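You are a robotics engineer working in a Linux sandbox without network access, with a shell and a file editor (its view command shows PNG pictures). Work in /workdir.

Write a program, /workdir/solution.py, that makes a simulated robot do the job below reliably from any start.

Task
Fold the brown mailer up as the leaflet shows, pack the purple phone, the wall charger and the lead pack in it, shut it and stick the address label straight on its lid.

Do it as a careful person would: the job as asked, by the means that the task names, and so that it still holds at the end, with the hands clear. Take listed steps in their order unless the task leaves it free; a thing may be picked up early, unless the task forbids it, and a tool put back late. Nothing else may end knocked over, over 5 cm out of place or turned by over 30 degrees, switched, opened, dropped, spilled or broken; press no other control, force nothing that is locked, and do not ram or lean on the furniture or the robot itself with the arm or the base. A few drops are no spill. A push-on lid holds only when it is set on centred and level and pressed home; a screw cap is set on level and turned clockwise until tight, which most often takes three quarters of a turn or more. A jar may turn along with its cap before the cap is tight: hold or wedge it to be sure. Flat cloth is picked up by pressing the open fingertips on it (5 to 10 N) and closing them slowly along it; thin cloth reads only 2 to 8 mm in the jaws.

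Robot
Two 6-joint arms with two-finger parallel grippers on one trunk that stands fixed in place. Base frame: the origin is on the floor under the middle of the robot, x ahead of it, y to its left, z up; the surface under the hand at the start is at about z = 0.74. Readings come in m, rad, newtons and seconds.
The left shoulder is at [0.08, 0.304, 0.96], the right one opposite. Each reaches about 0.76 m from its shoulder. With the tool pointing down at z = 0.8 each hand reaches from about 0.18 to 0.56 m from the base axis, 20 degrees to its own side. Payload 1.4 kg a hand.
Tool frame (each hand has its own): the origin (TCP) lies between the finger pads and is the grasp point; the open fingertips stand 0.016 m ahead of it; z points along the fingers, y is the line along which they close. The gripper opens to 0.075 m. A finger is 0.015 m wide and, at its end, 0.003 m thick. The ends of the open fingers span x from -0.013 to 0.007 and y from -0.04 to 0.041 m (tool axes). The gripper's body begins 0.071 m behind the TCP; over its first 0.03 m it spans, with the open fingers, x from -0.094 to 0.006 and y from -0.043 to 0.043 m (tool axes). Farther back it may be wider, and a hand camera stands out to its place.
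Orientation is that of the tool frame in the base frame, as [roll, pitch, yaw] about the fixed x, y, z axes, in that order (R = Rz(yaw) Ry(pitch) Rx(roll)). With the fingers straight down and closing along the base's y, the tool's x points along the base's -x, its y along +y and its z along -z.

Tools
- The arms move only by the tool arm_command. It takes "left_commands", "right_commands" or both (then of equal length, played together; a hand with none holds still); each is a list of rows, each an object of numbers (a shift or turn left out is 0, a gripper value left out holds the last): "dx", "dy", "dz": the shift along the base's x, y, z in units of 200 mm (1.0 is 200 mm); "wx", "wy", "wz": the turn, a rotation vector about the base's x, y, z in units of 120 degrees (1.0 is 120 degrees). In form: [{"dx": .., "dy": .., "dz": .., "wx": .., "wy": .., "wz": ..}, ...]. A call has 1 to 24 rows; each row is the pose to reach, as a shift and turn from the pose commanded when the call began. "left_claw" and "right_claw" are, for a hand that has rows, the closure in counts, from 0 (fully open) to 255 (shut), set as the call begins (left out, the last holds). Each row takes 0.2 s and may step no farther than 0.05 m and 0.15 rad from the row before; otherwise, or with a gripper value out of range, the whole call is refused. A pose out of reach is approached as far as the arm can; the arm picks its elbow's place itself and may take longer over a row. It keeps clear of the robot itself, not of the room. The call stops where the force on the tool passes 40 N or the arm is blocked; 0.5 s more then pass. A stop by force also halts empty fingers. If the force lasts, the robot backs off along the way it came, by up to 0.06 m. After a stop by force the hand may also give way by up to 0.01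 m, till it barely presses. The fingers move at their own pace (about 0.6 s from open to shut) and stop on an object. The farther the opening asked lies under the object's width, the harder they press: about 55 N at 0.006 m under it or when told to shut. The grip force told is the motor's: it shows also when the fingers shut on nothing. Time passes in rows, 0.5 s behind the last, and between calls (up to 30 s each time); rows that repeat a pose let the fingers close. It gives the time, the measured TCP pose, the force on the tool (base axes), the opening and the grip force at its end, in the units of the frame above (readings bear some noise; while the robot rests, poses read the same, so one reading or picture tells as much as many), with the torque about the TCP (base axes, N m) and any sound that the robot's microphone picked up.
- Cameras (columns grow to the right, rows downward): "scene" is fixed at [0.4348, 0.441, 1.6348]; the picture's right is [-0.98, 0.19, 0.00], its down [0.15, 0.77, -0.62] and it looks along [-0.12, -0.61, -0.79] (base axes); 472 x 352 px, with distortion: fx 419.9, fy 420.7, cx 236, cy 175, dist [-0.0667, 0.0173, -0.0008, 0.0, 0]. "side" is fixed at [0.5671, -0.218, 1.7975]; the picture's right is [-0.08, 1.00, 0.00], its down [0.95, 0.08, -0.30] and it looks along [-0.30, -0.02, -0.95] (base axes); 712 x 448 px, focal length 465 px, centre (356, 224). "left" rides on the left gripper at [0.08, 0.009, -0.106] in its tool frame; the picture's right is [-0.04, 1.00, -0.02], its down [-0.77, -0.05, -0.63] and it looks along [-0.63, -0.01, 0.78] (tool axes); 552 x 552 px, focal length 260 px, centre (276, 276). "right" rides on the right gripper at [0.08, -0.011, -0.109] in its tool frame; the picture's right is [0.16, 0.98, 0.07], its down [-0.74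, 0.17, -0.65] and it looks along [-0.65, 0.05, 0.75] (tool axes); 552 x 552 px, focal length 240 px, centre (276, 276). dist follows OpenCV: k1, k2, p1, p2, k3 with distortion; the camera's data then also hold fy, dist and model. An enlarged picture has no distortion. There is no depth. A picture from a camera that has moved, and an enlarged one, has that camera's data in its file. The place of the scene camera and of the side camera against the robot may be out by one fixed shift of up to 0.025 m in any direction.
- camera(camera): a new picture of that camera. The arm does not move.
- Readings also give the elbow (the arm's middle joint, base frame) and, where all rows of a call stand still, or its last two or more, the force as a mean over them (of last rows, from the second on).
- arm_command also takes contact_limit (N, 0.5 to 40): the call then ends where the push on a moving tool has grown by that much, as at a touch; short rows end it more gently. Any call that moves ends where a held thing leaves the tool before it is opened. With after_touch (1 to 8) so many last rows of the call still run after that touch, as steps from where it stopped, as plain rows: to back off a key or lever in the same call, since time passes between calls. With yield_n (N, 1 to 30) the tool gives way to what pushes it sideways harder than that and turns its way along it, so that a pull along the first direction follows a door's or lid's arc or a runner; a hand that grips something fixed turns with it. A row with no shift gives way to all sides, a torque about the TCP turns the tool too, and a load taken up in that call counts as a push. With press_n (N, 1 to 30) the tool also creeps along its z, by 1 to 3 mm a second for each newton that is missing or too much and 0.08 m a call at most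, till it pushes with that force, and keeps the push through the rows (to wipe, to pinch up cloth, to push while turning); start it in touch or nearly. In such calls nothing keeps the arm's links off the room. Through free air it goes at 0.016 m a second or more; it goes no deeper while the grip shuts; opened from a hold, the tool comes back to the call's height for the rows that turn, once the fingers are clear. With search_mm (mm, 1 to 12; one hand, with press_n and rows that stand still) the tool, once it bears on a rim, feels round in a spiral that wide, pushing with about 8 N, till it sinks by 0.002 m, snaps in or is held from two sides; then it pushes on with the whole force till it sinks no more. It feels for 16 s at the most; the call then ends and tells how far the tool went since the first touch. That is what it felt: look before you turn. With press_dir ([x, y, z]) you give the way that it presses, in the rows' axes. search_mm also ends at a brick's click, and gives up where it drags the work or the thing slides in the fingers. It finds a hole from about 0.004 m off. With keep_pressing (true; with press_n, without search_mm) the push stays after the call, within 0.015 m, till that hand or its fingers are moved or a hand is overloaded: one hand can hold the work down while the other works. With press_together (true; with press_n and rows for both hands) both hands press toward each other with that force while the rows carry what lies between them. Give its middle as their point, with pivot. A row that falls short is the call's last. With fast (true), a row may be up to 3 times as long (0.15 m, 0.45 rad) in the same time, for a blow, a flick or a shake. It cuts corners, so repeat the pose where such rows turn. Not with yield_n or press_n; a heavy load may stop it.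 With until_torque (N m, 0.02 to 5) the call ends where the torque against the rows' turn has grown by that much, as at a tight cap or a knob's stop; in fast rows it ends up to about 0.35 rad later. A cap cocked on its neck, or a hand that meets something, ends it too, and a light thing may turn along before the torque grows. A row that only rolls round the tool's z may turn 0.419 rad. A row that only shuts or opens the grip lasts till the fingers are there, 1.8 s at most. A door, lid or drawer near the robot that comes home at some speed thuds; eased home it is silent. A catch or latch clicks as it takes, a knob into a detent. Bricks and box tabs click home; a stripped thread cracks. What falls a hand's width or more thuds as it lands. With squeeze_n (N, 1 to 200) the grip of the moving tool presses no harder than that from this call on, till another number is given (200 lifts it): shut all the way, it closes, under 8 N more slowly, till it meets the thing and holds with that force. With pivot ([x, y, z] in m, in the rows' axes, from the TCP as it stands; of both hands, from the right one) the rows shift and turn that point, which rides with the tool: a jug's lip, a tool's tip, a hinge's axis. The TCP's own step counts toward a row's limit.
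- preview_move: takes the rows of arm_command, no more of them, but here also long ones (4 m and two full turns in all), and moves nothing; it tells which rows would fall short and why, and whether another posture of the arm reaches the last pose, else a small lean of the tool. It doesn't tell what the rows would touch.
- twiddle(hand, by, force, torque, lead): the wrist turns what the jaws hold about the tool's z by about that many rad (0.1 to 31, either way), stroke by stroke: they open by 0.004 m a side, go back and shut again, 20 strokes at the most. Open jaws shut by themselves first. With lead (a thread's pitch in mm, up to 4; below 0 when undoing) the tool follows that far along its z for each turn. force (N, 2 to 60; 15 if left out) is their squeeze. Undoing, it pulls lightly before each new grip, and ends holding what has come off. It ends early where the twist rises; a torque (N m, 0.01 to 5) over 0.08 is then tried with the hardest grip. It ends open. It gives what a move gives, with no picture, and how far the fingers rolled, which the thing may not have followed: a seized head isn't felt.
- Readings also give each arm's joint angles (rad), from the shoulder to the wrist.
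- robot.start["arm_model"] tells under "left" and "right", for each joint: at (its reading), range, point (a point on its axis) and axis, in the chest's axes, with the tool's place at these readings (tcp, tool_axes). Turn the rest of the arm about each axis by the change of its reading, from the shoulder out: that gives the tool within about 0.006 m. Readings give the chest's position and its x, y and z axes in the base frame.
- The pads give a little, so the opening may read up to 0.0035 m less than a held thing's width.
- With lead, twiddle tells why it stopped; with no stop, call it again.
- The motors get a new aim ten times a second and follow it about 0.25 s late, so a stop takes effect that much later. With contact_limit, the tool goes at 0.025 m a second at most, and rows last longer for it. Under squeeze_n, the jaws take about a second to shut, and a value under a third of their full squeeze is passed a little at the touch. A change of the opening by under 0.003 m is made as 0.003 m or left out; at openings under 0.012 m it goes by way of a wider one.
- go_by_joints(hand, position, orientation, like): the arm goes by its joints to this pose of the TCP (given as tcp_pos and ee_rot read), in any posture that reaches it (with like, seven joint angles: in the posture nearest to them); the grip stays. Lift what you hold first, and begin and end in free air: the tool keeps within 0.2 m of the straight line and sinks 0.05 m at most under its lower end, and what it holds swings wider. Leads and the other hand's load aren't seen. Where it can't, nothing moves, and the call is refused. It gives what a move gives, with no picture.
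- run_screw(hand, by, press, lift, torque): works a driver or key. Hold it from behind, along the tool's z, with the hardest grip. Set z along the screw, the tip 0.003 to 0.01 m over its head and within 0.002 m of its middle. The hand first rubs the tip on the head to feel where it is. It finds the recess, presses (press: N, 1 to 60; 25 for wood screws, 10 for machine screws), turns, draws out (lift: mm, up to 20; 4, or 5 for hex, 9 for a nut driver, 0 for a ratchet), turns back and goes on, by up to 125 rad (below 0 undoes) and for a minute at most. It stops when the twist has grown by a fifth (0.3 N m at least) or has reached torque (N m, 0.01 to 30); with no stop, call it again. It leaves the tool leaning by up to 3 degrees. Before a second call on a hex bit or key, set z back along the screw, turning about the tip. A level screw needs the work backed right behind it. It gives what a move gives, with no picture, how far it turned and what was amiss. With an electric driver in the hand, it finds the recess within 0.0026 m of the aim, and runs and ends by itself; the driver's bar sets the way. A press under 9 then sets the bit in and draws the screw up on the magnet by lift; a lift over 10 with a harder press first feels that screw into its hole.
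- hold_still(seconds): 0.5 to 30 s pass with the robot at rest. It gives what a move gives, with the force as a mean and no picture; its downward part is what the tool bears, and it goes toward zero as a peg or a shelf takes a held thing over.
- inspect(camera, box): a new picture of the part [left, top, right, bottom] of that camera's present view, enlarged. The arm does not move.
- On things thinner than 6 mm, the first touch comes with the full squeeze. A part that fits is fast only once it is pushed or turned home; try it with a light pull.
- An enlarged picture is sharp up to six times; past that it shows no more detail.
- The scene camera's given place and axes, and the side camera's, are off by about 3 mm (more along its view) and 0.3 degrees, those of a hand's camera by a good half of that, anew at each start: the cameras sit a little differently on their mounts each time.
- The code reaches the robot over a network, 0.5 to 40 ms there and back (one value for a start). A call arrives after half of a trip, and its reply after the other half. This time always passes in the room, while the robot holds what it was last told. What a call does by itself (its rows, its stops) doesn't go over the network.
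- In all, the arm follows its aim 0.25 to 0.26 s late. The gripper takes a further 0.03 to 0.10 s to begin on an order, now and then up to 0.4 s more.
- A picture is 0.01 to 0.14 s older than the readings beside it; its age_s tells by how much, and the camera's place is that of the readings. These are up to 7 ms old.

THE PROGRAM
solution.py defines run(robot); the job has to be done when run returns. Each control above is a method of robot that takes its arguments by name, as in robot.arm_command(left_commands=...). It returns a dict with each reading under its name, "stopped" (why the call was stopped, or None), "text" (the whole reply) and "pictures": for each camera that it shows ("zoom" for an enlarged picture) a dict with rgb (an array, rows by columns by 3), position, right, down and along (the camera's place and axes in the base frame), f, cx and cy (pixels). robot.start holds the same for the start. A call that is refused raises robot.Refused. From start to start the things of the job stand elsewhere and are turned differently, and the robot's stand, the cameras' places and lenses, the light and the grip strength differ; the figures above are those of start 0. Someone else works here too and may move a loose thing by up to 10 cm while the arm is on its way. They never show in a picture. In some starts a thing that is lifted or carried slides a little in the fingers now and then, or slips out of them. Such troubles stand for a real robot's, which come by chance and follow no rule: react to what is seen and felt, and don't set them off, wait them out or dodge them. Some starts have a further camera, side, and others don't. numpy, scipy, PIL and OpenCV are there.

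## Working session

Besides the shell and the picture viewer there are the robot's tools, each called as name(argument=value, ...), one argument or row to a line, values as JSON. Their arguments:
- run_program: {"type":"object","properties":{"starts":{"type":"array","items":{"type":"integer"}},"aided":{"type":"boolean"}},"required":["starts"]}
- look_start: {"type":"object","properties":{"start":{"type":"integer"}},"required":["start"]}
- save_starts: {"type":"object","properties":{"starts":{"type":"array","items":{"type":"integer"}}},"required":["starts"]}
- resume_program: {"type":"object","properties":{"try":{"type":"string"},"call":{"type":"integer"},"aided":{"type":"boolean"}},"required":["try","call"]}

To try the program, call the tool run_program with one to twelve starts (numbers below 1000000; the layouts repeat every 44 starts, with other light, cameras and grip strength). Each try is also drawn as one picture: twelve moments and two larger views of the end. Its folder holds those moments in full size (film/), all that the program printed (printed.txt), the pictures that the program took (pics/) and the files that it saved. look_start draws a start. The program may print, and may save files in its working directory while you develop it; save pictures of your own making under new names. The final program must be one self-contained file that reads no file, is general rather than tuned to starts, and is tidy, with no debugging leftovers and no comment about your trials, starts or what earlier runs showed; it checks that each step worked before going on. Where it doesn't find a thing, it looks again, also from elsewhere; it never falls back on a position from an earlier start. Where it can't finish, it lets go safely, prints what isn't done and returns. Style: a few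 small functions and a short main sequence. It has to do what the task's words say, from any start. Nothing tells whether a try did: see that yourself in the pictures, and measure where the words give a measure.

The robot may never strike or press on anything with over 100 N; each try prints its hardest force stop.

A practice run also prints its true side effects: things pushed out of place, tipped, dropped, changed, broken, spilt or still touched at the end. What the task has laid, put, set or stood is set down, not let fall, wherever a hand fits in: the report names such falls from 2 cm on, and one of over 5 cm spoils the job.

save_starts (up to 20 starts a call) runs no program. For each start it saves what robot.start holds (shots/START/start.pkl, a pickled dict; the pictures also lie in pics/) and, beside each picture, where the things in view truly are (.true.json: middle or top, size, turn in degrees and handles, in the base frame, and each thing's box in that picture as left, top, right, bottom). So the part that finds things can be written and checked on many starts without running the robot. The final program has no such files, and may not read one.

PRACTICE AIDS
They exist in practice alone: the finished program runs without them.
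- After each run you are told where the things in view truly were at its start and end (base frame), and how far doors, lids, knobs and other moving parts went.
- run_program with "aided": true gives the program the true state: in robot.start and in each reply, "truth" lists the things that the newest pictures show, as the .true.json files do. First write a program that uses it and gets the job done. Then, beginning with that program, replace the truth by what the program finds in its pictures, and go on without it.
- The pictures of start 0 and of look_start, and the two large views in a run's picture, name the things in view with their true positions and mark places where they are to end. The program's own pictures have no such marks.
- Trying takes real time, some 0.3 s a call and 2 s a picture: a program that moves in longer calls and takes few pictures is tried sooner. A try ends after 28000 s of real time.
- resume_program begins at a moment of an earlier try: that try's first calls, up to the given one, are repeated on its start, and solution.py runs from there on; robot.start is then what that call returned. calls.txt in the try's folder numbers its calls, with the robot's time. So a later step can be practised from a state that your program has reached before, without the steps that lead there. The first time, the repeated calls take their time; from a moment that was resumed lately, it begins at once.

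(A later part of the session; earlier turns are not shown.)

```bash
cd /workdir && cat dev/mailer.py dev/steps.py dev/main1.py
```

```text
from core import *

# ---------------------------------------------------------------- the mailer
# Flat-blank coordinates: x to the right, y toward the lid, z up from the table.
# The right half is described; the left one is its mirror image.

MID = 0.8
HINGES = {"front": ("base", -X_AXIS, (0, -56)), "back": ("base", X_AXIS, (0, 56)),
          "lid": ("back", X_AXIS, (0, 118)), "tuck": ("lid", X_AXIS, (0, 227.7)),
          "front ear": ("front", -Y_AXIS, (88.4, 0)), "back ear": ("back", -Y_AXIS, (88.4, 0)),
          "wing": ("lid", -Y_AXIS, (82.4, 0)), "outer": ("base", -Y_AXIS, (90.7, 0)),
          "top": ("outer", -Y_AXIS, (152.8, 0)), "inner": ("top", -Y_AXIS, (157.5, 0))}


def fold(panel, *degrees):
    """Where a panel's flat coordinates go, given the hinge angles from the base out to it."""
    if panel == "base":
        return np.eye(4)
    parent, axis, point = HINGES[panel]
    return fold(parent, *degrees[:-1]) @ turn(axis, degrees[-1], (*point, MID))


def mirror(pose, side):
    return np.diag([side, 1, 1, 1]) @ pose @ np.diag([1, side, 1, 1])


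def pinch(x, y, toward, camera):
    """A hand that lies in the blank's plane, with the card between its fingers."""
    return hand((x, y, MID), toward + camera, 90, toward)


EAR = [(88.4, 58), (136, 58), (140, 62), (140, 100.3), (115, 114.5), (88.4, 116)]
OUTLINES = {"base": [(-90.7, -56), (90.7, -56), (90.7, 56), (-90.7, 56)],
            "front": [(-88.4, -117.6), (88.4, -117.6), (88.4, -56), (-88.4, -56)],
            "back": [(-88.4, 56), (88.4, 56), (88.4, 118), (-88.4, 118)],
            "lid": [(-82.4, 118), (82.4, 118), (82.4, 227.7), (-82.4, 227.7)],
            "tuck": [(-78.3, 227.7), (78.3, 227.7), (78.3, 262), (58, 284), (-58, 284), (-78.3, 262)],
            "front ear": [(x, -y) for x, y in EAR[::-1]], "back ear": EAR,
            "wing": [(82.4, 120.4), (98.5, 124.2), (108.7, 131.2), (119.6, 142.3), (136, 165.8), (136, 203.4), (82.4, 222.4)],
            "outer": [(90.7, -56.8), (152.8, -56.8), (152.8, 56.8), (90.7, 56.8)],
            "top": [(152.8, -54), (157.5, -54), (157.5, 54), (152.8, 54)],
            "inner": [(157.5, -53.5), (217.4, -50.5), (217.4, 50.5), (157.5, 53.5)]}
from lab import *
from mailer import *
def down(n):return (0,0,-n)
def claw(g):return int(255*(1-g/75))
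def rest(a,z=960):return hand((300,-330*a.side,z),180)
def drag(rig,S,x=385,y=15,yaw=-90):
    L,R=rig.arms;B=box(rig.reply);C=shift(x,y,B[2,3])@turn(UP,yaw);H=lambda a,z:hand((125*a.side,0,z),-90+45*a.side,0,0)
    rig.swing({a:B@H(a,40) for a in(L,R)},left_claw=250,right_claw=250)
    rig.move({a:[B@H(a,6),(B@H(a,0),down(7))] for a in(L,R)},speed=40,settle=2);S('down',L,R)
    rig.move({a:[(between(B,C,t)@H(a,0),down(7)) for t in(.25,.5,.75,1)] for a in(L,R)},speed=40,settle=3);S('dragged',L,R)
    e={a:offset(a.pose,a.goal)[:2] for a in(L,R)}
    rig.move({a:[(shift(*e[a])@a.goal,down(7))] for a in(L,R)},speed=40,settle=3);S('dragged',L,R)
    rig.move({a:[a.pose,shift(z=40)@a.pose] for a in(L,R)});S('up')
def front(rig,S):
    L,R=rig.arms;B=box(rig.reply)
    G=lambda z,a=0:B@turn(-X_AXIS,a,(0,-50,0))@hand((50,-48-37.5,z+3),0,40,0)
    rig.swing({R:G(40),L:rest(L)},right_claw=0);rig.robot.camera(camera='right')
    rig.move({R:[G(10,-4)]});rig.move({R:[G(2,-4),(G(0,-4),down(16))]},speed=20)
    for t in np.arange(-3.6,3,.7):
        rig.move({R:[(G(-1,t),down(16))]},right_claw=claw(72));rig.grip(R,64);print(f"t{t:.1f} {rig.reply['right_grasp_force']}",end=' ')
        if rig.reply['right_grasp_force']>=4 or S.dry:break
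    rig.move({R:[(G(-1,t+3),down(16))]},speed=25,settle=0)
    rig.move({R:[(G(-1,a),down(16)) for a in(9,20,30,43)]},speed=40,settle=6,right_claw=claw(60));S('roll',R)
    rig.grip(R,75)
    rig.move({R:[(G(-1,a),down(8)) for a in(30,15,0)]});S('rest',R)
    rig.move({R:[(G(-1,0)@shift(y=-0),down(14))]},right_claw=claw(56),settle=3);S('second',R)
    rig.move({R:[(G(-1,a),down(14)) for a in(15,30,43)]},speed=60,settle=4);S('roll',R)
    rig.grip(R,75)
    rig.move({R:[(G(-1,a),down(8)) for a in(30,15,0)]});S('rest',R)
    P=lambda v,z,f:(B@hand((50,v,z),0,40,0),down(f))
    for w in(33,43,58,90):
        g=27/np.tan(rad(w));rig.move({R:[P(-56-62*np.cos(rad(w))+g/2,62*np.sin(rad(w))-31,7)]},right_claw=claw(g),speed=150);S('sc',R)
    S('closed',R);B=box(rig.reply);S.need('front wall',60)
def peek(rig,S,tag,B,*pts):
    if S.dry:return
    o={}
    for p in pts:o.update(things(zoom(rig.robot,'side' if 'side' in rig.robot.start['pictures'] else 'scene',apply(B,p),14)))
    print(tag,' '.join(f"{SHORT[n[13:]]}={t['now']:.3g}" for n,t in sorted(o.items()) if 'now' in t and abs(t['now'])>2.5))
def place(B,x,y,yaw):return shift(x,y,B[2,3])@turn(UP,yaw)
def seen(rig,S):
    B=getattr(rig,'B',box(rig.reply)) if S.dry else box(rig.reply)
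    return shift(z=util.truth(startno())['brown mailer']['centre'][2]*1e3-.8-B[2,3])@B
def over(rig,S):
    L,R=rig.arms;B=place(box(rig.reply),390,0,-104)
    W=lambda a:B@fold('front',a)@pinch(50,-101,-50,90)
    rig.move({R:[(W(a),down(7)) for a in(105,125,145)]});S('over',R)
    D=frame(W(145)[:3,:3],W(163)[:3,3])@shift(y=0)
    rig.move({R:[(shift(z=-3)@D,down(9))]},right_claw=claw(7),settle=2);S('press',R)
    rig.move({R:[(R.goal,R.force*UP)]},settle=16);S('press',R)
    rig.move({R:[(W(145),down(6))]});rig.grip(R,0);S('back',R)
    rig.move({R:[(W(a),down(4)) for a in(125,110)]+[W(92)]});rig.grip(R,20);S('rest',R)
HOLD=lambda a=90:fold('front',a)@pinch(50,-92,-50,90)
def back(rig,S):
    L,R=rig.arms;B=box(rig.reply)
    rig.move({R:[B@HOLD()]});rig.grip(R,0);B=place(B,390,-10,-82)
    T=lambda r:B@turn((-83,163,0),r,(219,40,0))
    E=lambda r,w,e,t:T(r)@mirror(fold('back ear',w,e)@pinch(122,99,t,-90)@shift(z=10),-1)
    rig.move({R:[T(4)@HOLD(),T(13)@HOLD()]});S('rolled',R)
    rig.swing({L:E(13,0,20,-8)@shift(z=-60)},left_claw=claw(60))
    rig.move({L:[E(13,0,20,-8)]});rig.grip(L,0);S('pinched',L)
    P=((10,30,25,5),(5,60,18,22),(0,90,0,30))
    rig.move({R:[T(p[0])@HOLD() for p in P],L:[(E(*p),down(4)) for p in P]},speed=70);S('lift',L)
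    rig.grip(R,30);rig.move({R:[R.goal@shift(z=-50),B@shift(150,-30,80)@HOLD()]},speed=150)
    B=place(B,400,-10,-75)
    rig.move({L:[(E(0,w,e,30),down(8)) for w,e in((110,-5),(135,-18),(156,-32))]},settle=18);S('over',L)
def back2(rig,S):
    L,R=rig.arms;B=place(box(rig.reply),385,-10,-95)
    E=lambda r,w,e,t:B@mirror(fold('back ear',w,e)@pinch(122,99,t,-90)@shift(z=10),-1)
    rig.move({L:[(E(0,135,-20,30),down(7)),(E(0,110,-15,30),down(4)),E(0,86,-12,30)]});S('up',L);rig.B=B
GRIP=lambda side,a=88:mirror(fold('front',a)@pinch(60 if side>0 else 56,-100,-41,90),side)
def hold(rig,S,side):
    A=rig.arms[side>0];B=seen(rig,S);H=B@GRIP(side,86)
    rig.swing({A:H@shift(z=-60)},**{A.name+'_claw':claw(40)});rig.move({A:[H]});rig.grip(A,0);rig.move({A:[(H,down(12))]});S('hold',A)
def ear(rig,S,side,which,held=False):
    A=rig.arms[side>0];B=seen(rig,S);c=A.name+'_claw'
    if which=='back':H=[B@mirror(fold('back ear',85,e)@pinch(122,99,t,-90)@shift(z=10),side) for e,t in((0,30),(30,30),(60,32),(90,36),(112,41),(129,45))]
    else:H=[B@mirror(fold('front ear',86,e)@pinch(118,-94,-t,-90),side) for e,t in((10,65),(45,90),(75,115),(90,118),(115,118),(140,112))]
    if not held:
        rig.swing({A:H[0]@shift(z=-55)},**{c:claw(40)});rig.move({A:H[:1]});rig.grip(A,0);S('pinch',A)
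    rig.move({A:H[1:]},settle=18);S('ear',A)
    rig.move({A:[H[4],H[3]]});rig.grip(A,25);rig.move({A:[A.goal@shift(z=-50),shift(z=30)@A.goal@shift(z=-50)]});S('off')
def rollpose(B,side):
    def H(p,lean,gap=0,back=15):return B@mirror(shift(*p)@turn(Y_AXIS,lean)@hand((0,0,0),-90,back,-90)@shift(y=-gap/2),side)
    return H,lambda o,t,z=-1.5:apply(fold('inner',o,t,t),(197,-5,z))
def roll(rig,S,side):
    A=rig.arms[side>0];O=rig.arms[side<0];B=seen(rig,S);c=A.name+'_claw';G=O.goal;H,Q=rollpose(B,side)
    rig.move({O:[B@turn(Y_AXIS,-6*side,(-(219 if side<0 else 92)*side,0,0))@inv(B)@G],A:[shift(y=-60*side,z=20)@A.goal]});rig.swing({A:H((250,-5,80),55)},**{c:252})
    rig.move({A:[H((240,-5,25),55),H((195,-5,14),55)]});S('under',A)
    rig.move({O:[(B@fold('front',-5)@inv(B)@G,down(12))]});S('down',A,O);B=seen(rig,S);H,Q=rollpose(B,side)
    rig.move({A:[H(Q(o,t,-5),l) for o,t,l in((28,9,52),(50,7,35))]});S('up',A)
    rig.move({A:[H(Q(68,6,-2),28,66),H(Q(88,8,-2),25,66)]},speed=120,**{c:claw(66)});S('up',A)
    rig.move({O:[(B@fold('front',4)@inv(B)@G,down(12))],A:[H(Q(90,14,-2),22,66),(H(Q(90,28,-1),15,66),down(1)),(H(Q(90,42,0),8,66),down(2)),(H(Q(90,52,0),4,66),down(3))]});S('over',A)
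def finish(rig,S,side):
    A=rig.arms[side>0];O=rig.arms[side<0];B=seen(rig,S);c=A.name+'_claw';H,Q=rollpose(B,side)
    N=lambda w,l:B@mirror(hand(apply(fold('lid',w,l),(52,246,0)),-10,50,-10),-side)
    rig.grip(O,25);rig.move({O:[O.goal@shift(z=-70),O.goal@shift(z=-130)]},speed=150,settle=0)
    rig.swing({O:N(80,0)@shift(z=-60)},**{O.name+'_claw':0});rig.move({O:[N(80,0)]});S('at',A,O)
    rig.move({O:[N(91,0),N(91,12)]},**{O.name+'_claw':claw(12)});S('lid',A,O)
    for t in(65,74):
        rig.move({A:[(H(Q(90,t,0),0,66),down(5))]});S('in',A)
    rig.move({A:[(H(Q(90,80,0),0,30),down(4)),(H(Q(90,90,0),0,6),down(2))]},settle=4,**{c:255});S('shut',A);rig.robot.camera(camera=A.name)
    rig.move({A:[A.pose]});rig.grip(A,30);S('open',A)
    rig.move({O:[N(86,0),N(86,0)@shift(z=-80)],A:[shift(z=70)@A.goal]});S('off');peek(rig,S,'',B,(0,56,55),(0,-56,55),(88*side,0,60));S.need(A.name+' inner wall',70)
def left(rig,S):hold(rig,S,1);ear(rig,S,-1,'back',True);ear(rig,S,-1,'front')
def rolll(rig,S):roll(rig,S,-1)
def finl(rig,S):finish(rig,S,-1)
def right(rig,S):
    L,R=rig.arms;hold(rig,S,-1);B=seen(rig,S);rig.B=C=place(B,385,50,-92);G=C@inv(B)@L.pose
    rig.move({L:[L.pose,shift(z=8)@L.pose,shift(z=8)@G,(G,down(12))]});S('moved',L)
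    ear(rig,S,1,'back');ear(rig,S,1,'front')
def rollr(rig,S):roll(rig,S,1)
def finr(rig,S):finish(rig,S,1)
import sys;sys.path.insert(0,'/workdir/dev')
from steps import *
def run(robot):
    rig,robot,L,R=begin(robot)
    def S(tag,*arms): status(rig,tag+''.join(f" g{a.gap:.0f}/{rig.reply[a.name+'_grasp_force']:.0f}" for a in arms),box(rig.reply),arms)
    S.dry=vars(robot.r).get('dry')
    def need(n,a):
        if not S.dry and angle(rig,n)<a:raise RuntimeError(n)
    S.need=need
    try:
        for step in(drag,front,back):step(rig,S)
    except RuntimeError as e:print('ERR',e)
```

```bash
cd /workdir && cat dev/lab.py dev/dry.py dev/clear.py dev/reach.py; cat steps last pics.sh
```

```text
import sys,os,pickle,re
from core import *
import util
np.set_printoptions(precision=1,suppress=True,linewidth=200)
SHORT={'front wall':'F','back wall':'B','lid':'L','tuck flap':'T'}
for s_ in('left','right'):
    for a_,b_ in{'front ear':'fe','back ear':'be','outer wall':'o','wall top':'t','inner wall':'i','lid wing':'w'}.items():SHORT[s_+' '+a_]=s_[0]+b_
def startno(): return int(re.search(r'start(\d+)',os.getcwd()).group(1))
def precal(rig):
    cal=pickle.load(open('/workdir/dev/precal.pkl','rb'))
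    for a in rig.arms:a.offsets,a.mount,_=cal[startno(),a.name]
def things(reply): return {t['name']:t for t in reply.get('truth',[])}
def box(reply):
    m=things(reply)['brown mailer'];return shift(*np.array(m['centre'])*1e3-[0,0,.8])@turn(UP,m['yaw'])
def status(rig,tag,B=None,arms=None):
    th=things(rig.reply);o=f"#{CALLS[0]} {tag}: "
    if 'brown mailer' in th:
        m=th['brown mailer'];o+=f"M{[round(x*1e3) for x in m['centre']]} {m['yaw']:.0f} t{m['tilt']} "
    o+=' '.join(f"{SHORT[n[13:]]}={t['now']:.3g}" for n,t in sorted(th.items()) if 'now' in t and abs(t['now'])>2.5)
    for a in (rig.arms if arms is None else arms):
        R=np.eye(3) if B is None else B[:3,:3].T
        o+=f" |{a.name[0]} {apply(inv(B),a.pose[:3,3]) if B is not None else ''} f{R@a.force}"
    extra=[l for l in rig.reply['text'].split('\n') if not re.match(r'(t:|left_|right_|chest|(left|right) joints allow)',l)]
    print(re.sub(r'\[ +','[',re.sub(' +',' ',o)),*extra)
def zoom(robot,cam,X,r):
    p=pickle.load(open(f'/workdir/shots/{startno()}/start.pkl','rb'))['pictures'][cam];X=np.array(X)/1e3;u=util.proj(p,X);k=p['f']*r/1e3/((X-p['position'])@p['along'])
    H,W=p['rgb'].shape[:2]
    return robot.inspect(camera=cam,box=[int(max(0,u[0]-k)),int(max(0,u[1]-k)),int(min(W,u[0]+k)),int(min(H,u[1]+k))])
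def tolog():
    sys.stdout=open('log.txt','w',buffering=1)
def angle(rig,name):return things(rig.reply).get('brown mailer '+name,{'now':0})['now']

import glob
CALLS=[0]
class Counted:
    def __init__(s,r):s.r=r;s.start=r.start;s.Refused=r.Refused
    def __getattr__(s,k):
        def f(**o):CALLS[0]+=1;return getattr(s.r,k)(**o)
        return f
def key(r):return (r['t'],tuple(r['left_tcp_pos']),tuple(r['right_tcp_pos']))
def begin(robot):
    tolog();now=robot.start;dry=vars(robot).get('dry');robot=Counted(robot);robot.start=util.start(startno()) if now['t']>0 else now
    rig=Rig(robot);precal(rig);states={};take=rig.take
    if now['t']>0:
        for f in sorted(glob.glob(f'/workdir/runs/*_start{startno()}*/state.pkl'))[::-1]:
            d=pickle.load(open(f,'rb'))
            far=lambda k:np.abs(np.hstack(k)-np.hstack(key(now)))@[1,*[300]*6]
            k=min(d,key=far)
            if far(k)<1.2:
                CALLS[0],arms,_=d[k];print('resumed',f.split('/')[-2],CALLS[0],round(far(k),2))
                for a,v in zip(rig.arms,arms):vars(a).update(v)
                break
        else:raise SystemExit(f'NO STATE {key(now)} {k}')
        rig.take(now)
    def save(r):
        take(r);states[key(r)]=(CALLS[0],[dict(vars(a)) for a in rig.arms],{k:v for k,v in r.items() if k!='pictures'})
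        if not dry:pickle.dump(states,open('state.pkl','wb'))
    rig.take=save
    return rig,robot,*rig.arms
# kinematic dry run of solution.py: python3 dev/dry.py start...
import sys;sys.path[:0]=['/workdir/dev','/workdir']
import core,lab,util,shape,numpy as np,traceback,io,contextlib
from core import *
def line():
    return [f.lineno for f in traceback.extract_stack() if f.filename.endswith(('solution.py','steps.py'))]
seen={}
def warn(kind,val,info=''):
    k=(kind,tuple(line()))
    if k not in seen or val<seen[k][0]:seen[k]=(val,info)
core.unreachable=lambda a,q,m:warn('REACH '+a.name,-m,np.degrees(q).round())
def play(self,paths,settle=1,**o):
    for a in self.arms:
        if a.name+'_claw' in o:a.gap=75*(1-o[a.name+'_claw']/255)
    n=max(map(len,paths.values()));self.reply['t']=round(self.reply['t']+.2*(n+settle)+.5,1)
    for i in sorted({*range(0,n,3),n-1}):
        for a,p in paths.items():a.command(*p[min(i,len(p)-1)]);a.q=a.wanted
        P={a:{k:apply(a.mount,v[::3]) for k,v in shape.parts(a,a.q+a.offsets,a.gap).items()} for a in self.arms}
        N={a:{k:v[::3] for k,v in shape.parts(a,a.aim,a.gap).items()} for a in self.arms}
        d=shape.nearest(*P.values())
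        if d[0]<10:warn('HANDS',d[0],d[1:])
        for a,b in(self.arms,self.arms[::-1]):
            d=shape.nearest({k:N[a][k] for k in('j4','j5','fore')},N[b])
            if d[0]<40:warn('ARMS',d[0],d[1:])
        for a in paths:
            for k,v in N[a].items():
                b=np.hypot(np.maximum(v[:,0]-145,0),np.maximum(np.abs(v[:,2]-820)-30,0)).min()
                if b<30:warn('BEAM '+a.name,b,k)
                z=P[a][k][:,2].min()-TZ
                if z<(-4 if k in('f1','f2') else 6):warn('TABLE '+a.name,z,k)
core.Rig.play=play
class Robot:
    def __init__(s,st):
        s.start=util.start(st);s.start['truth']=list(util.truth(st).values())
    def __getattr__(s,k):return lambda **o:s.start
lab.tolog=lambda:None
for arg in sys.argv[1:]:
    arg,*at=arg.split('@')
    st=int(lab.re.search(r'start(\d+)',arg).group(1)) if ':' in arg else int(arg)
    lab.startno=lambda:st
    sys.modules.pop('solution',None);sys.modules.pop('steps',None);import solution
    r=Robot(st);TZ=lab.box(r.start)[2,3]
    if ':' in arg:
        d,c=arg.split(':');r.start=[v[2] for v in lab.pickle.load(open(f'/workdir/runs/{d}/state.pkl','rb')).values() if v[0]==int(c)][0]
    if at:
        x,y,w=map(float,at[0].split(','));m=lab.things(r.start)['brown mailer'];m['centre']=[x/1e3,y/1e3,m['centre'][2]];m['yaw']=w
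    seen.clear();r.dry=True
    with contextlib.redirect_stdout(io.StringIO()):solution.run(r)
    print('start',st,*at,'t',r.start['t'])
    for (k,l),(v,i) in seen.items():print(' ',k,l,round(v),i)
from reach import *
import shape,itertools
def chainof(p):return [] if p=='base' else chainof(HINGES[p][0])+[p]
ABBR=dict(F='front',B='back',L='lid',T='tuck',fe='front ear',be='back ear',w='wing',o='outer',t='top',i='inner')
def panels(**ang):
    """angles by abbreviation; side panels: fe= both, rfe= / lfe= one side"""
    out={}
    for k,p in [('base','base'),*ABBR.items()]:
        for s,pre in((1,''),) if k in('base','F','B','L','T') else((1,'r'),(-1,'l')):
            A={v:ang.get(pre+kk,ang.get(kk,0)) for kk,v in ABBR.items()}
            out[pre+k]=(np.diag([s,1,1,1])@fold(p,*[A[c] for c in chainof(p)]),np.array(OUTLINES[p],float))
    return out
def pdist(P,M,poly):
    Q=apply(inv(M),P);a=poly;e=np.roll(poly,-1,0)-poly;d=Q[:,None,:2]-a
    t=np.clip((d*e).sum(2)/(e*e).sum(1),0,1);r=norm(d-t[...,None]*e,axis=2).min(1)
    r[((e[:,0]*d[...,1]-e[:,1]*d[...,0])>=0).all(1)]=0
    return np.hypot(r,Q[:,2]-MID)-MID
def thin(P,s):return P[np.unique((P/s).round(),axis=0,return_index=True)[1]]
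_F=thin(shape.FING,4);_H={k:thin(v,9) for k,v in shape.handparts(0).items() if k[0]!='f'};_H['rail']=shape.boxpts((-94,-45,-97),(8,45,-84),8)
def parts(gap,hmin=0):
    F=_F[_F[:,2]<=-hmin];return dict(f=np.vstack([F+[0,gap/2,0],F*[1,-1,1]-[0,gap/2,0]]),**_H)
def clear(H,PN,gap=0,skip=(),hmin=0):
    """sorted (distance, part, panel); skip = panels the fingers may touch"""
    out=[]
    for k,v in parts(gap,hmin).items():
        P=apply(H,v);c=P.mean(0);r=norm(P-c,axis=1).max()
        if k!='f' or 'table' not in skip:out.append((round(P[:,2].min()),k,'table'))
        for n,(M,poly) in PN.items():
            if (k=='f' and n in skip) or pdist(c[None],M,poly)[0]>r+45:continue
            out.append((round(pdist(P,M,poly).min()),k,n))
    return sorted(out)
def reachof(H,side,boxes=((370,0),(400,0),(385,30),(385,-30))):
    return min((round(m),k) for m,k in(spare(AR if side>0 else AL,shift(x,y,740)@turn(UP,-90)@H) for x,y in boxes))
from lab import *
from mailer import *
_s=util.start(4);AL,AR=Arm(_s,'left'),Arm(_s,'right')
PTS=np.array([(-94,45,-90),(-94,-45,-90),(8,45,-90),(8,-45,-90),(84,0,-126),(-44,0,-130),(-44,0,-200),(0,0,0)]);RADS=np.array([7,7,7,7,25,30,35,5])
def spare(a,M):
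    q,miss=a.inverse(M);P=apply(M,PTS)
    b=(np.hypot(np.maximum(P[:,0]-145,0),np.maximum(np.abs(P[:,2]-820)-30,0))-RADS).min()-30
    m=np.r_[200*np.minimum(q-a.low,a.high-q)-8,-miss-8,b];i=m.argmin();return m[i],'123456rb'[i]
def rmap(title,*sets,yaws=(-90,)):
    """sets: (arm, poses in box frame). rows x 420..300, cols y 120..-120"""
    print(title)
    for x in(420,390,360,330,300):
        o=f'{x} '
        for a,poses in sets:
            for yaw in yaws:
                for y in range(120,-121,-30):
                    m,k=min(spare(a,shift(x,y,740)@turn(UP,yaw)@P) for P in poses);o+='#' if m>0 else k if m>-15 else '.'
                o+=' '
            o+='| '
        print(o)
#!/bin/bash
# usage: ./steps "a,b" dryarg...   sets the steps that solution.py runs, then dry-runs
sed -i "s/for step in(.*):step/for step in($1,):step/" /workdir/solution.py; shift; python3 /workdir/dev/dry.py "$@"
#!/bin/bash
n=$(ls -d /workdir/runs/* | tail -1 | sed 's/_start.*//'); for d in ${n}_*; do echo "## $d"; cut -c1-200 $d/log.txt | sed "s,M\[,[,; s, t0 , ,"; done
#!/bin/bash
# usage: pics.sh cols width [sed range] [run dir]
d=${4:-$(ls -d /workdir/runs/* | tail -1)}
python3 /workdir/dev/mont.py /tmp/m.png $1 $2 $(ls $d/pics/*.png | grep -v /000_ | sed -n "${3:-1,\$p}")
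```

```bash
cd /workdir && ./last; cat runs/046_start4/log.txt | cut -c1-220; ls runs/047_start4 runs/047_start4/film; ls start0/pics; cat dev/util.py dev/flatfit.py dev/precal.py dev/shape.py
```

```text
## /workdir/runs/047_start4
resumed 046_start4 61 0.21
#64 under g0/44: [403, -25, 761] -88 t8 F=79.5 lfe=79.8 rbe=-6 rfe=-4.6 ro=3.3 |l [-202.2 -16.7 -2.9] f[-0.6 -0. 0.3]
#65 down g0/44 g2/58: [387, -32, 743] -89 F=84.5 lbe=69 lfe=79.7 li=3.8 lo=7.8 lt=4.2 rbe=-5.9 rfe=-4.6 |l [-209.6 -2.1 14.3] f[-0.9 -0.8 0.7] |r [62.1 -58.8 41.5] f[-6.6 3.1 -18.9]
#66 up g0/44: [388, -32, 743] -89 F=84.5 lbe=73.6 lfe=82.7 li=6.4 lw=-14.5 lo=49.5 lt=6.9 rfe=-4.6 |l [-156. -3.7 85.9] f[-0.1 -0.3 -0.5]
#67 up g66/0: [388, -32, 743] -89 F=84.5 lbe=89.4 lfe=89.5 li=6.2 lw=-14.5 lo=89.5 lt=6.7 rfe=-4.6 |l [-114.8 -3.4 94.3] f[-0.1 0.1 0.5]
#68 over g66/0: [388, -31, 743] -89 F=91.8 lbe=95 lfe=90.1 li=61.1 lw=-14.5 lo=90.4 lt=42.1 rfe=-4.6 |l [-80.2 -3.3 53.8] f[-0.2 -0.6 -1.7]
#72 at g66/0 g75/0: [388, -31, 743] -88 F=87.9 lbe=93.2 lfe=89.5 li=65.3 lw=-14.5 lo=89.9 lt=40.9 L=13.7 |l [-81.1 -2.6 52.8] f[-0.2 -0.6 -1.3] |r [49.7 88.4 190.5] f[1.1 -0.1 1.1]
#73 lid g66/0 g12/0: [369, -20, 743] -105 F=87.6 lbe=92.8 lfe=89.5 li=65.6 lw=-14.5 lo=89.5 lt=40.3 L=20.2 |l [-70.8 -12.1 50.8] f[0.3 0.2 -1.3] |r [47.1 65.1 189.8] f[0.6 -0.4 0.6]
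#74 in g66/0: [372, -18, 743] -108 B=71.6 F=87.5 lbe=91.1 lfe=89.5 li=79.1 lo=89.4 lt=35.4 L=20.7 |l [-72.8 -12.8 43.9] f[-0.4 0.4 -6.5]
#75 in g66/0: [373, -19, 746] -108 t3 B=71.6 F=87.4 lbe=89.7 lfe=89.4 li=89.9 lo=89.2 lt=31.4 L=24.5 T=3.6 |l [-72.1 -7.9 35.8] f[-0.8 -0.4 -7.3] the left forearm leant on something, up to 6 N
#76 shut g8/37: [392, -39, 745] -98 t2 F=86.8 lbe=89.9 lfe=90.1 li=129 lw=-14.5 lo=90.4 lt=45.1 L=31.8 T=-8.9 |l [-87.5 -17.4 37.1] f[0.2 0.8 -8.3] the left forearm leant on something, up to 8 N
#79 open g29/5: [394, -35, 744] -100 t1 F=86.8 lbe=89.4 lfe=89.5 li=107 lw=-14.5 lo=89.5 lt=23.5 L=28.6 |l [-78.3 -18.6 44.2] f[-0.1 0.6 -2.9] the left forearm leant on something, up to 5 N
#80 off: [390, -38, 743] -101 F=85.9 lbe=73.6 lfe=83.9 li=70.2 lw=-14.5 lo=50 lt=22.6 L=15.4
 F=85.9 lbe=73.6 lfe=83.9 li=70.2 lw=-14.5 lo=50 lt=22.6 L=15.4
#87 hold g1/58: [399, -45, 743] -101 F=90 lbe=85.4 lfe=88.4 li=77.8 lw=-14.5 lo=68.5 lt=26.8 L=15.3 |l [-51.4 -57.8 60. ] f[-0.3 -0. -15.7]
#88 moved g1/57: [388, 49, 743] -93 B=81.6 F=85.1 lbe=80 lfe=83 li=70.6 lw=-14.5 lo=48.7 lt=24.9 L=15.3 |l [-51.9 -60.9 61.4] f[1.7 0.7 -13.3]
#91 pinch g1/58: [388, 49, 743] -93 F=85.2 lfe=83 li=70.5 lo=48.7 lt=24.9 rw=-5.6 |r [110.9 59.9 39.3] f[0.1 -0.2 -0.2]
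STOP stopped in row 22 (left hand): the held thing left the tool; the commanded pose is now the
#93 ear g1/58: [425, 53, 743] -117 B=71.3 F=68.5 lfe=79.6 L=3.1 rbe=106 rfe=-2.7 rw=97.8 |r [80.2 46.7 44.7] f[-1.8 -1.7 -1.9]
#96 off: [422, 68, 743] -113 F=68.6 lfe=79.6 lo=46.2 L=10.9 rbe=58 rfe=-2.7 rw=53
ERR right misses by 62 at [ 33.   8. 138.  14.  75. 136.]
resumed 044_start4 43 0.18
#44 up g1/58: M[397, -24, 744] -88 t1 B=87.8 lbe=-18.9 lfe=-4.6 lw=-10.6 L=3.9 rfe=-4.6 |l [-116.6 68. 36.4] f[-0.7 -1.2 0.7]
#48 hold g2/57: M[395, -23, 745] -88 t1 F=87.1 lbe=-18.8 lw=-10.4 rbe=-6.7 rfe=-4.6 |r [63.3 -58.5 40.2] f[0.4 -0.1 -10.5]
#50 ear g2/58: M[396, -17, 744] -85 t1 B=69.3 F=84.8 lbe=122 lfe=-4.6 lw=-14.5 L=13.6 rfe=-4.6 |l [-71. 42.8 43.8] f[0.3 0.6 -7.2]
#53 off: M[398, -18, 743] -87 t0 F=83.8 lbe=69.1 lfe=-4.6 lw=-14.5 L=13.6 rbe=-6.7 rfe=-4.6
#56 pinch g1/58: M[399, -20, 743] -88 t0 F=85 lbe=69.1 lfe=9.1 rbe=-6.7 rfe=-4.6 |l [-118.8 -54.4 41.2] f[0.4 0.1 -0.4]
#58 ear g1/59: M[397, -18, 744] -87 t0 B=77.9 F=85.3 lbe=69.1 lfe=140 rbe=-6.7 rfe=-4.6 |l [-57.3 -34.1 40.2] f[-2.2 -1.8 3.1]
#61 off: M[396, -18, 743] -87 t0 F=84 lbe=69.1 lfe=79.8 lw=-14.5 rbe=-6.7 rfe=-4.6
#64 under g0/44: M[402, -25, 761] -88 t8 F=80.1 lfe=79.8 rbe=-6 rfe=-4.6 ro=3.4 |l [-201.9 -15.5 -2.8] f[-0.4 0.6 0.6]
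#65 down g0/44 g2/58: M[387, -33, 743] -89 t0 F=84.8 lbe=69.1 lfe=79.7 li=3.6 lo=8 lt=4 rbe=-5.9 rfe=-4.6 |l [-210. -2. 14.1] f[-1. -0.4 1. ] |r [61.7 -59.1 41.5] f[-7.4 3.5 -19.8]
#66 up g0/44: M[387, -33, 744] -89 t1 F=85.4 lbe=69.1 lfe=79.7 li=8.9 lw=-14.5 lo=26.9 lt=9.5 rfe=-4.6 |l [-184.7 -5.7 59.1] f[-0.4 -0.6 1. ]
#67 up g0/44: M[387, -32, 743] -89 t0 F=84.7 lbe=77.3 lfe=84.7 li=6.8 lw=-14.5 lo=59 lt=7.4 rfe=-4.6 |l [-140.5 -2.9 99.7] f[0.2 -0.1 -0.1]
#68 up g0/44: M[388, -32, 743] -89 t0 F=84.7 lbe=89.3 lfe=89.4 li=5.9 lw=-14.5 lo=89.4 lt=6.3 rfe=-4.6 |l [-84.1 -4. 111.6] f[-0.2 -0.1 -0.3]
#69 over g67/0: M[388, -32, 743] -89 t0 F=89.5 lbe=78.5 lfe=87.8 li=9.6 lw=-14.5 lo=62 lt=15.4 rfe=-4.6 |l [-87.4 -7.1 46.2] f[1.2 -0.3 -2.3]
#73 at g66/0 g74/0: M[385, -70, 743] -89 t0 F=84.8 lbe=72.5 lfe=83 li=3.8 lw=-14.5 lo=50 lt=8.1 L=13.8 |l [-124.7 -6.7 41.1] f[0.8 -0.4 0.2] |r [12.5 92.9 190.1] f[0.7 -0. 0.7]
#74 lid g66/0 g12/0: M[366, -60, 743] -103 t0 F=83.9 lbe=78.2 lfe=83.9 li=4.3 lw=-14.5 lo=57.1 lt=8.9 L=18.6 |l [-112.8 -17.2 40.8] f[0.7 -0.1 0.4] |r [11.9 58.1 189.4] f[0.2 -0.5 -0.1]
#75 in g66/0: M[364, -70, 743] -103 t0 F=84 lbe=73.5 lfe=82.4 li=6.2 lw=-14.5 lo=50.1 lt=11.2 L=22.2 |l [-126.2 -15.2 33. ] f[-0.6 -0. -2.6]
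#76 in g66/2: M[365, -71, 744] -103 t0 F=84.7 lbe=69.1 lfe=79 li=15.6 lw=-14.5 lo=36.2 lt=22.2 L=19.1 |l [-128.7 -16.5 23.6] f[-1.1 -0.4 -2.5]
#77 shut g3/58: M[392, -76, 743] -94 t0 F=67.8 lbe=85.7 lfe=81 li=-6.8 lw=-20.6 lo=70.5 lt=22.2 L=18.5 T=4.6 |l [-110. -17.4 46.6] f[-0.8 2.9 -13.6] the left forearm leant on something, up to 5 N
#80 open g30/0: M[386, -99, 743] -96 t0 F=68.5 lbe=81.1 lfe=79.7 lw=-15.7 lo=51.2 lt=20.5 L=17.7 |l [-128.9 -15.6 49.6] f[-0.2 -0.4 -0.1]
#81 off: M[383, -100, 743] -95 t0 F=68.6 lbe=70.1 lfe=79.7 lw=-15.7 lo=41.6 lt=23.2 L=15.3
 F=68.6 lbe=70.1 lfe=79.7 lw=-15.7 lo=41.6 lt=23.2 L=15.3
#88 hold g1/58: M[388, -101, 743] -95 t0 B=73.8 F=85.1 lbe=69.1 lfe=80 lo=37.4 lt=23.2 L=15.2 |l [-57.4 -61.3 45. ] f[0.2 -0.4 -11.7]
#89 moved g1/58: M[387, 53, 743] -91 t0 B=73.8 F=85.3 lbe=69 lfe=80.2 lw=-15.7 lo=37.2 lt=23.2 L=15.2 |l [-57.1 -59.2 46.3] f[2.1 0.4 -13.6]
#92 pinch g1/58: M[387, 53, 743] -91 t0 F=85.4 lbe=77.1 lfe=79.8 lo=29.9 lt=23.1 rw=-5.7 |r [111.6 59.9 41.3] f[-0.3 -0.1 -0.5]
#94 ear g2/58: M[388, 48, 744] -95 t1 B=69.6 F=83.6 lfe=79.8 lo=30.7 lt=23.1 L=4.9 rbe=121 rw=111 |r [74. 50.7 46.4] f[-1.2 -1. -5.2]
#97 off: M[392, 50, 743] -93 t0 F=82.9 lbe=69 lfe=79.8 lo=30.8 lt=23.1 L=13.7 rbe=68.9 rfe=-4.4 rw=62.7
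#100 pinch g1/58: M[393, 52, 743] -92 t0 F=84.3 lbe=69 lfe=79.8 lo=30.8 lt=23.1 rbe=68.9 rfe=9.1 |r [117.2 -54.4 41.1] f[0.8 -0.1 0.8]
#102 ear g1/58: M[392, 50, 743] -92 t0 F=84 lbe=69 lfe=79.8 lo=30.9 lt=23.1 rbe=68.9 rfe=139 rw=62.7 |r [59. -36.1 40.8] f[1.2 -1.6 2.3]
#105 off: M[392, 49, 743] -93 t0 B=77.6 F=82.3 lbe=69 lfe=79.8 lo=30.9 lt=23.1 rbe=68.9 rfe=79.5 rw=62.7
#108 under g0/44: M[392, 53, 754] -92 t6 F=81.9 lbe=69 lfe=79.7 lo=30.9 lt=23.1 rfe=79.4 |r [198.3 -8.9 2.4] f[1.3 -0.5 0.2]
#109 down g0/44 g1/58: M[389, 55, 743] -92 t0 F=79.1 lbe=69 lfe=79.7 lo=31 lt=23.1 rfe=79.4 ri=5 ro=9.2 rt=5.4 |r [200. -5.6 12.6] f[1.8 -0.7 1. ] |l [-56.1 -65.6 45.3] f[2.3 0.3 -14.4]
#110 up g0/44: M[389, 55, 743] -91 t0 F=79.1 lbe=69 lfe=79.7 lo=31 lt=23.1 rfe=79.4 ri=7 ro=29.7 rt=7.7 |r [183.3 -9. 62.7] f[0.3 -0.3 0.2]
#111 up g0/45: M[389, 55, 743] -91 t0 F=79.1 lfe=79.7 lo=31 lt=23.1 rbe=77.5 rfe=81.6 ri=6.8 rw=62.7 ro=59.4 rt=7.3 |r [139.8 -6.7 100.6] f[0.5 -0.1 0.2]
#112 up g0/45: M[389, 55, 743] -91 t0 F=79.1 lfe=79.7 lo=31 lt=23.1 rbe=89 rfe=89.2 ri=5.3 rw=94.8 ro=88.6 rt=5.9 |r [85.6 -6.3 114.2] f[-0.3 0.3 -0.1]
#113 over g66/1: M[389, 55, 743] -91 t0 F=84 lfe=79.7 lo=31 lt=23.1 rbe=78.7 rfe=85.5 ri=8.8 rw=63.6 ro=65.3 rt=9 |r [84.5 -7.6 47.8] f[-1. 0.3 -3.8]
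#117 at g66/0 g75/0: M[385, 74, 743] -93 t0 F=78.4 lw=-15.6 L=15.2 rbe=76.9 rfe=82.3 ri=3.4 rw=43.3 ro=63.1 rt=3.5 |r [102.4 -3.2 43.8] f[-0.7 0.2 -1.6] |l [-34.7 90.5 188.9] f[-1. -0.2 1.2]
#118 lid g66/0 g13/0: M[358, 76, 749] -79 t4 F=78.3 lw=-15.6 L=20.4 rbe=78.9 rfe=83.1 ri=5 rw=21.5 ro=65.8 rt=5.3 T=3.3 |r [104.3 -3.2 37.7] f[-0.6 0.5 -1.7] |l [-20. 74.7 186.2] f[0.4 -1.4 -1. ]
#119 in g66/1: M[351, 73, 749] -73 t3 F=78.3 lw=-15.6 L=24.8 rbe=72.1 rfe=80.6 ri=14 rw=25.7 ro=57.7 rt=14.1 |r [109.4 0.2 32.8] f[-0.3 0.3 -6.1]
#120 in g66/0: M[345, 81, 751] -75 t5 F=78.3 lw=-15.6 L=21.7 rbe=68.8 rfe=79.3 ri=16.1 rw=16.4 ro=45 rt=17.2 |r [130.4 -2.8 17.1] f[-1. 1. -6.1]
#121 shut g5/58: M[367, 93, 744] -82 t0 F=78.1 lw=-15.6 L=16.6 rbe=81.1 rfe=82.5 ri=-10.4 rw=5 ro=64 rt=34.2 |r [116.3 -8.7 43.7] f[-0.2 3.8 -15.1] the right forearm leant on something, up to 5 N
#124 open g30/0: M[371, 98, 743] -83 t0 F=78 lw=-15.6 L=17.5 rbe=77.7 rfe=79.5 ro=53.1 rt=25 |r [123.5 -11. 47.2] f[-0.4 0.2 -1.3]
#125 off: M[366, 103, 746] -85 t3 F=78 lw=-15.6 L=15.3 rbe=74.3 rfe=79.4 ro=51.2 rt=27.1
 F=78 lw=-15.6 L=15.3 rbe=74.3 rfe=79.4 ro=51.2 rt=27.1
runs/047_start4:
calls.txt
film
film.png
log.txt
pics
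printed.txt
solution.py
state.pkl

runs/047_start4/film:
00_81s.png
01_88s.png
02_102s.png
03_109s.png
04_117s.png
05_125s.png
06_140s.png
07_149s.png
08_159s.png
09_167s.png
10_187s.png
11_190s.png
000_left.json
000_left.png
000_right.json
000_right.png
000_scene.json
000_scene.png
000_side.json
000_side.png
import json,cv2,numpy as np,glob,pickle
def load(png):
    c=json.load(open(png[:-4]+'.json'));c['rgb']=cv2.imread(png)[:,:,::-1].copy();return c
def proj(p,X):
    d=np.asarray(X,float)-np.array(p['position']);z=d@np.array(p['along'])
    x=(d@np.array(p['right']))/z;y=(d@np.array(p['down']))/z
    if p.get('dist') is not None:
        k1,k2,p1,p2,k3=p['dist'];r=x*x+y*y;g=1+k1*r+k2*r*r+k3*r**3
        x,y=x*g+2*p1*x*y+p2*(r+2*x*x),y*g+p1*(r+2*y*y)+2*p2*x*y
    return np.stack([p['cx']+p['f']*x,p['cy']+p.get('fy',p['f'])*y],-1)
def truth(s):
    d={}
    for f in sorted(glob.glob(f'/workdir/shots/{s}/pics/*.true.json')):
        for t in json.load(open(f))['things']: d.setdefault(t['name'],t)
    return d
def start(s): return pickle.load(open(f'/workdir/shots/{s}/start.pkl','rb'))
import numpy as np,cv2
from kin import *
from scipy.ndimage import map_coordinates
from scipy.optimize import least_squares
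HALF=[(0,-106.6),(5.3,-108),(9.3,-112),(11,-117.6),(88.4,-117.6),(90,-116),(115,-114.5),(140,-100.3),(140,-62),(136,-58),(136,-56.8),(152.8,-56.8),(153.2,-53.7),(217.4,-50.5),
 (217.4,-41),(219.4,-38.5),(219.4,-21),(217.4,-18.5),(217.4,18.5),(219.4,21),(219.4,38.5),(217.4,41),(217.4,50.5),(153.2,53.7),(152.8,56.8),(136,56.8),(136,58),(140,62),(140,100.3),(115,114.5),(90,116),(88,118),(83,118),(83,120.4),
 (91,121.3),(98.5,124.2),(108.7,131.2),(119.6,142.3),(128,153),(136,165.8),(136,203.4),(83,222.4),(82.4,227.7),(78.3,227.7),(78.3,262),(76.7,270.4),(71.9,277.6),(64.7,282.3),(56.3,284),(0,284)]
OUT=np.array(HALF+[(-u,v) for u,v in HALF[-2:0:-1]])/1e3
def samples(P,step=.004,z=0):
    X=[];N=[]
    for a,b in zip(P,np.roll(P,-1,0)):
        L=np.linalg.norm(b-a)
        if L<.005:continue
        n=max(1,int(L/step));d=(b-a)/L
        for t in (np.arange(n)+.5)/n: X.append([*(a+(b-a)*t),z]);N.append([d[0],d[1],0])
    return np.array(X),np.array(N)
SX,SD=samples(OUT)
def campose(p): return T(Ro.from_matrix(np.array([p['right'],p['down'],p['along']]).T).as_matrix(),p['position'])
def pj(p,M,X):
    Y=(X-M[:3,3])@M[:3,:3];return np.array([p['cx']-.5,p['cy']-.5])+p['f']*Y[:,:2]/np.maximum(Y[:,2:],1e-3)
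def card(p):
    f=cv2.GaussianBlur(p['rgb'].astype(np.float32),(0,0),.7)
    return f,(f[...,0]-f[...,1])/(f[...,0]+f[...,1]+20)
def fit(p,M,dbg=None):
    f,c=card(p);M0=M.copy()
    for rad,sc in((40,8),(25,4),(14,2),(7,1),(4,.5),(4,.4)):
        u=pj(p,M,SX);o=np.cross(SD,[0,0,1]);t=pj(p,M,SX+SD*1e-3)-u;t/=np.linalg.norm(t,axis=1)[:,None];n=np.c_[t[:,1],-t[:,0]]
        n*=np.sign(((pj(p,M,SX+o*1e-3)-u)*n).sum(1))[:,None]
        X=SX.copy();X[((M[:3,3]-SX)*o).sum(1)>0,2]-=.0016
        u=pj(p,M,X)
        s=np.arange(-rad-3,rad+4);P=u[:,None]+s[None,:,None]*n[:,None]
        v=map_coordinates(c,[P[...,1],P[...,0]],order=1,cval=np.nan)
        R=map_coordinates(f[...,0],[P[...,1],P[...,0]],order=1,cval=np.nan)
        ok=(v[:,:-6]>.0)&(v[:,6:]<-.1)
        g=np.nan_to_num(R[:,2:-4]-R[:,4:-2])
        sco=g*ok*(1-.5*np.abs(s[3:-3])/rad)
        i=np.clip(sco.argmax(1),1,2*rad-1);a=np.arange(len(u));good=sco[a,i]>8
        d=i-rad+np.clip(.5*(g[a,i-1]-g[a,i+1])/(g[a,i-1]-2*g[a,i]+g[a,i+1]-1e-9),-1,1)
        tg=(u+d[:,None]*n)[good];ng=n[good];Xg=X[good]
        def upd(x): return M@T(rot(x[3:]),x[:3])
        res=least_squares(lambda x:np.r_[((pj(p,upd(x),Xg)-tg)*ng).sum(1),x*np.r_[[100]*3,[10]*3]*sc],np.zeros(6),loss='cauchy',f_scale=sc)
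        M=upd(res.x)
    if dbg is not None:
        im=p['rgb'][:,:,::-1].copy()
        for q in pj(p,M0,SX): cv2.circle(im,tuple(int(x) for x in np.clip(q,-99,999)),1,(255,0,0),-1)
        for q in pj(p,M,Xg): cv2.circle(im,tuple(int(round(x)) for x in q),1,(0,0,255),-1)
        dbg.append(im)
    return M,good.sum(),np.median(np.abs(res.fun)),(Xg,tg,ng)
# dev only: calibration for practice starts from the logged views
import sys;sys.path.insert(0,'/workdir/dev')
from core import *
import pickle
from scipy.optimize import least_squares
out=pickle.load(open('/tmp/cal.pkl','rb'));cal={}
for (st,s),v in out.items():
    a=Arm(pickle.load(open(f'/workdir/shots/{st}/start.pkl','rb')),s)
    D=[]
    for d in v:
        if d[2]>120 and d[3]<.15:
            M=d[8].fk(d[1]);M[:3,3]*=1e3;D.append((d[0],np.clip((d[7]-d[0])/.008,-1,1),M@TIP))
    def res(y):
        a.offsets=y[:6];a.mount=shift(*a.points[0])@frame(rot([y[9],y[10]-.012,0]),y[6:9])@shift(*-a.points[0])
        return np.r_[np.concatenate([offset(a.forward(q,w)@shift(80,0,-122)@frame(rot(y[14:17]),y[11:14])@shift(-80,0,122),M)*np.repeat([1,300],3) for q,w,M in D]),.35*y/sig]
    sig=np.r_[.02,.008,.008,.03,.03,.03,7,7,7,.006,.008,2.5,2.5,2.5,.002,.002,.002]
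    r=least_squares(res,np.zeros(17),x_scale=sig,loss='soft_l1');res(r.x)
    print(st,s,r.fun[:-17].std().round(2),(r.x/sig).round(1));cal[st,s]=(a.offsets,a.mount,r.x[11:17])
pickle.dump(cal,open('/workdir/dev/precal.pkl','wb'))
from core import *
from scipy.spatial import cKDTree
def boxpts(lo,hi,s=3):
    g=[np.linspace(a,b,max(2,int((b-a)/s)+1)) for a,b in zip(lo,hi)];P=np.stack(np.meshgrid(*g),-1).reshape(-1,3)
    return P[((P==lo)|(P==hi)).any(1)]
def cyl(a,b,r,s=4):
    a=np.array(a,float);b=np.array(b,float);d=unit(b-a);e=unit(np.cross(d,[.3,.5,.8]));f=np.cross(d,e);t=np.linspace(0,2*np.pi,int(6.3*r/s))
    ring=np.outer(np.cos(t),e)+np.outer(np.sin(t),f)
    return np.vstack([a+(b-a)*k+ring*r for k in np.linspace(0,1,int(norm(b-a)/s)+2)]+[c+ring*r*k for c in(a,b) for k in(.25,.5,.75)])
def finger(s=2):
    P=[]
    for h in np.arange(0,79,s):
        x0=np.interp(h,[0,40,56,67,78],[-6,-43,-67,-93,-94]);t=np.interp(h,[0,40,60,78],[3,9,15,19])
        for x in np.linspace(x0,5,int((5-x0)/s)+1):P+=[(x,0,-h),(x,t,-h)]
        for y in np.linspace(0,t,4):P+=[(x0,y,-h),(5,y,-h)]
    return np.array(P)
FING=finger()
RAIL=boxpts((-94,-45,-97),(8,45,-84));MOTOR=cyl((-44,0,-96),(-44,0,-210),29);STALK=boxpts((-20,-4,-126),(80,4,-118))
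CAM=apply(shift(84,0,-126)@turn(Y_AXIS,-40),boxpts((-11,-16,-11),(11,16,11)))
def handparts(gap):
    return dict(f1=FING+[0,gap/2,0],f2=FING*[1,-1,1]-[0,gap/2,0],rail=RAIL,motor=MOTOR,stalk=STALK,cam=CAM)
def parts(arm,q,gap):
    M,ax,p=arm.chain(q);d={k:apply(M,v) for k,v in handparts(gap).items()}
    o=unit(p[4]-apply(M,(-44,0,-182.5)))
    d['j5']=cyl(p[4]-o*10,p[4]+o*35,30);d['j4']=cyl(p[3]-ax[3]*35,p[3]+ax[3]*35,30);d['fore']=cyl(p[2],p[3],28,8);d['upper']=cyl(p[1],p[2],35,10)
    return d
def nearest(A,B):
    nb=sum([[k]*len(v) for k,v in B.items()],[]);t=cKDTree(np.vstack(list(B.values())));best=(999,'','')
    for k,v in A.items():
        d,i=t.query(v,distance_upper_bound=min(best[0],120));j=d.argmin()
        if d[j]<best[0]:best=(d[j],k,nb[i[j]])
    return best
```

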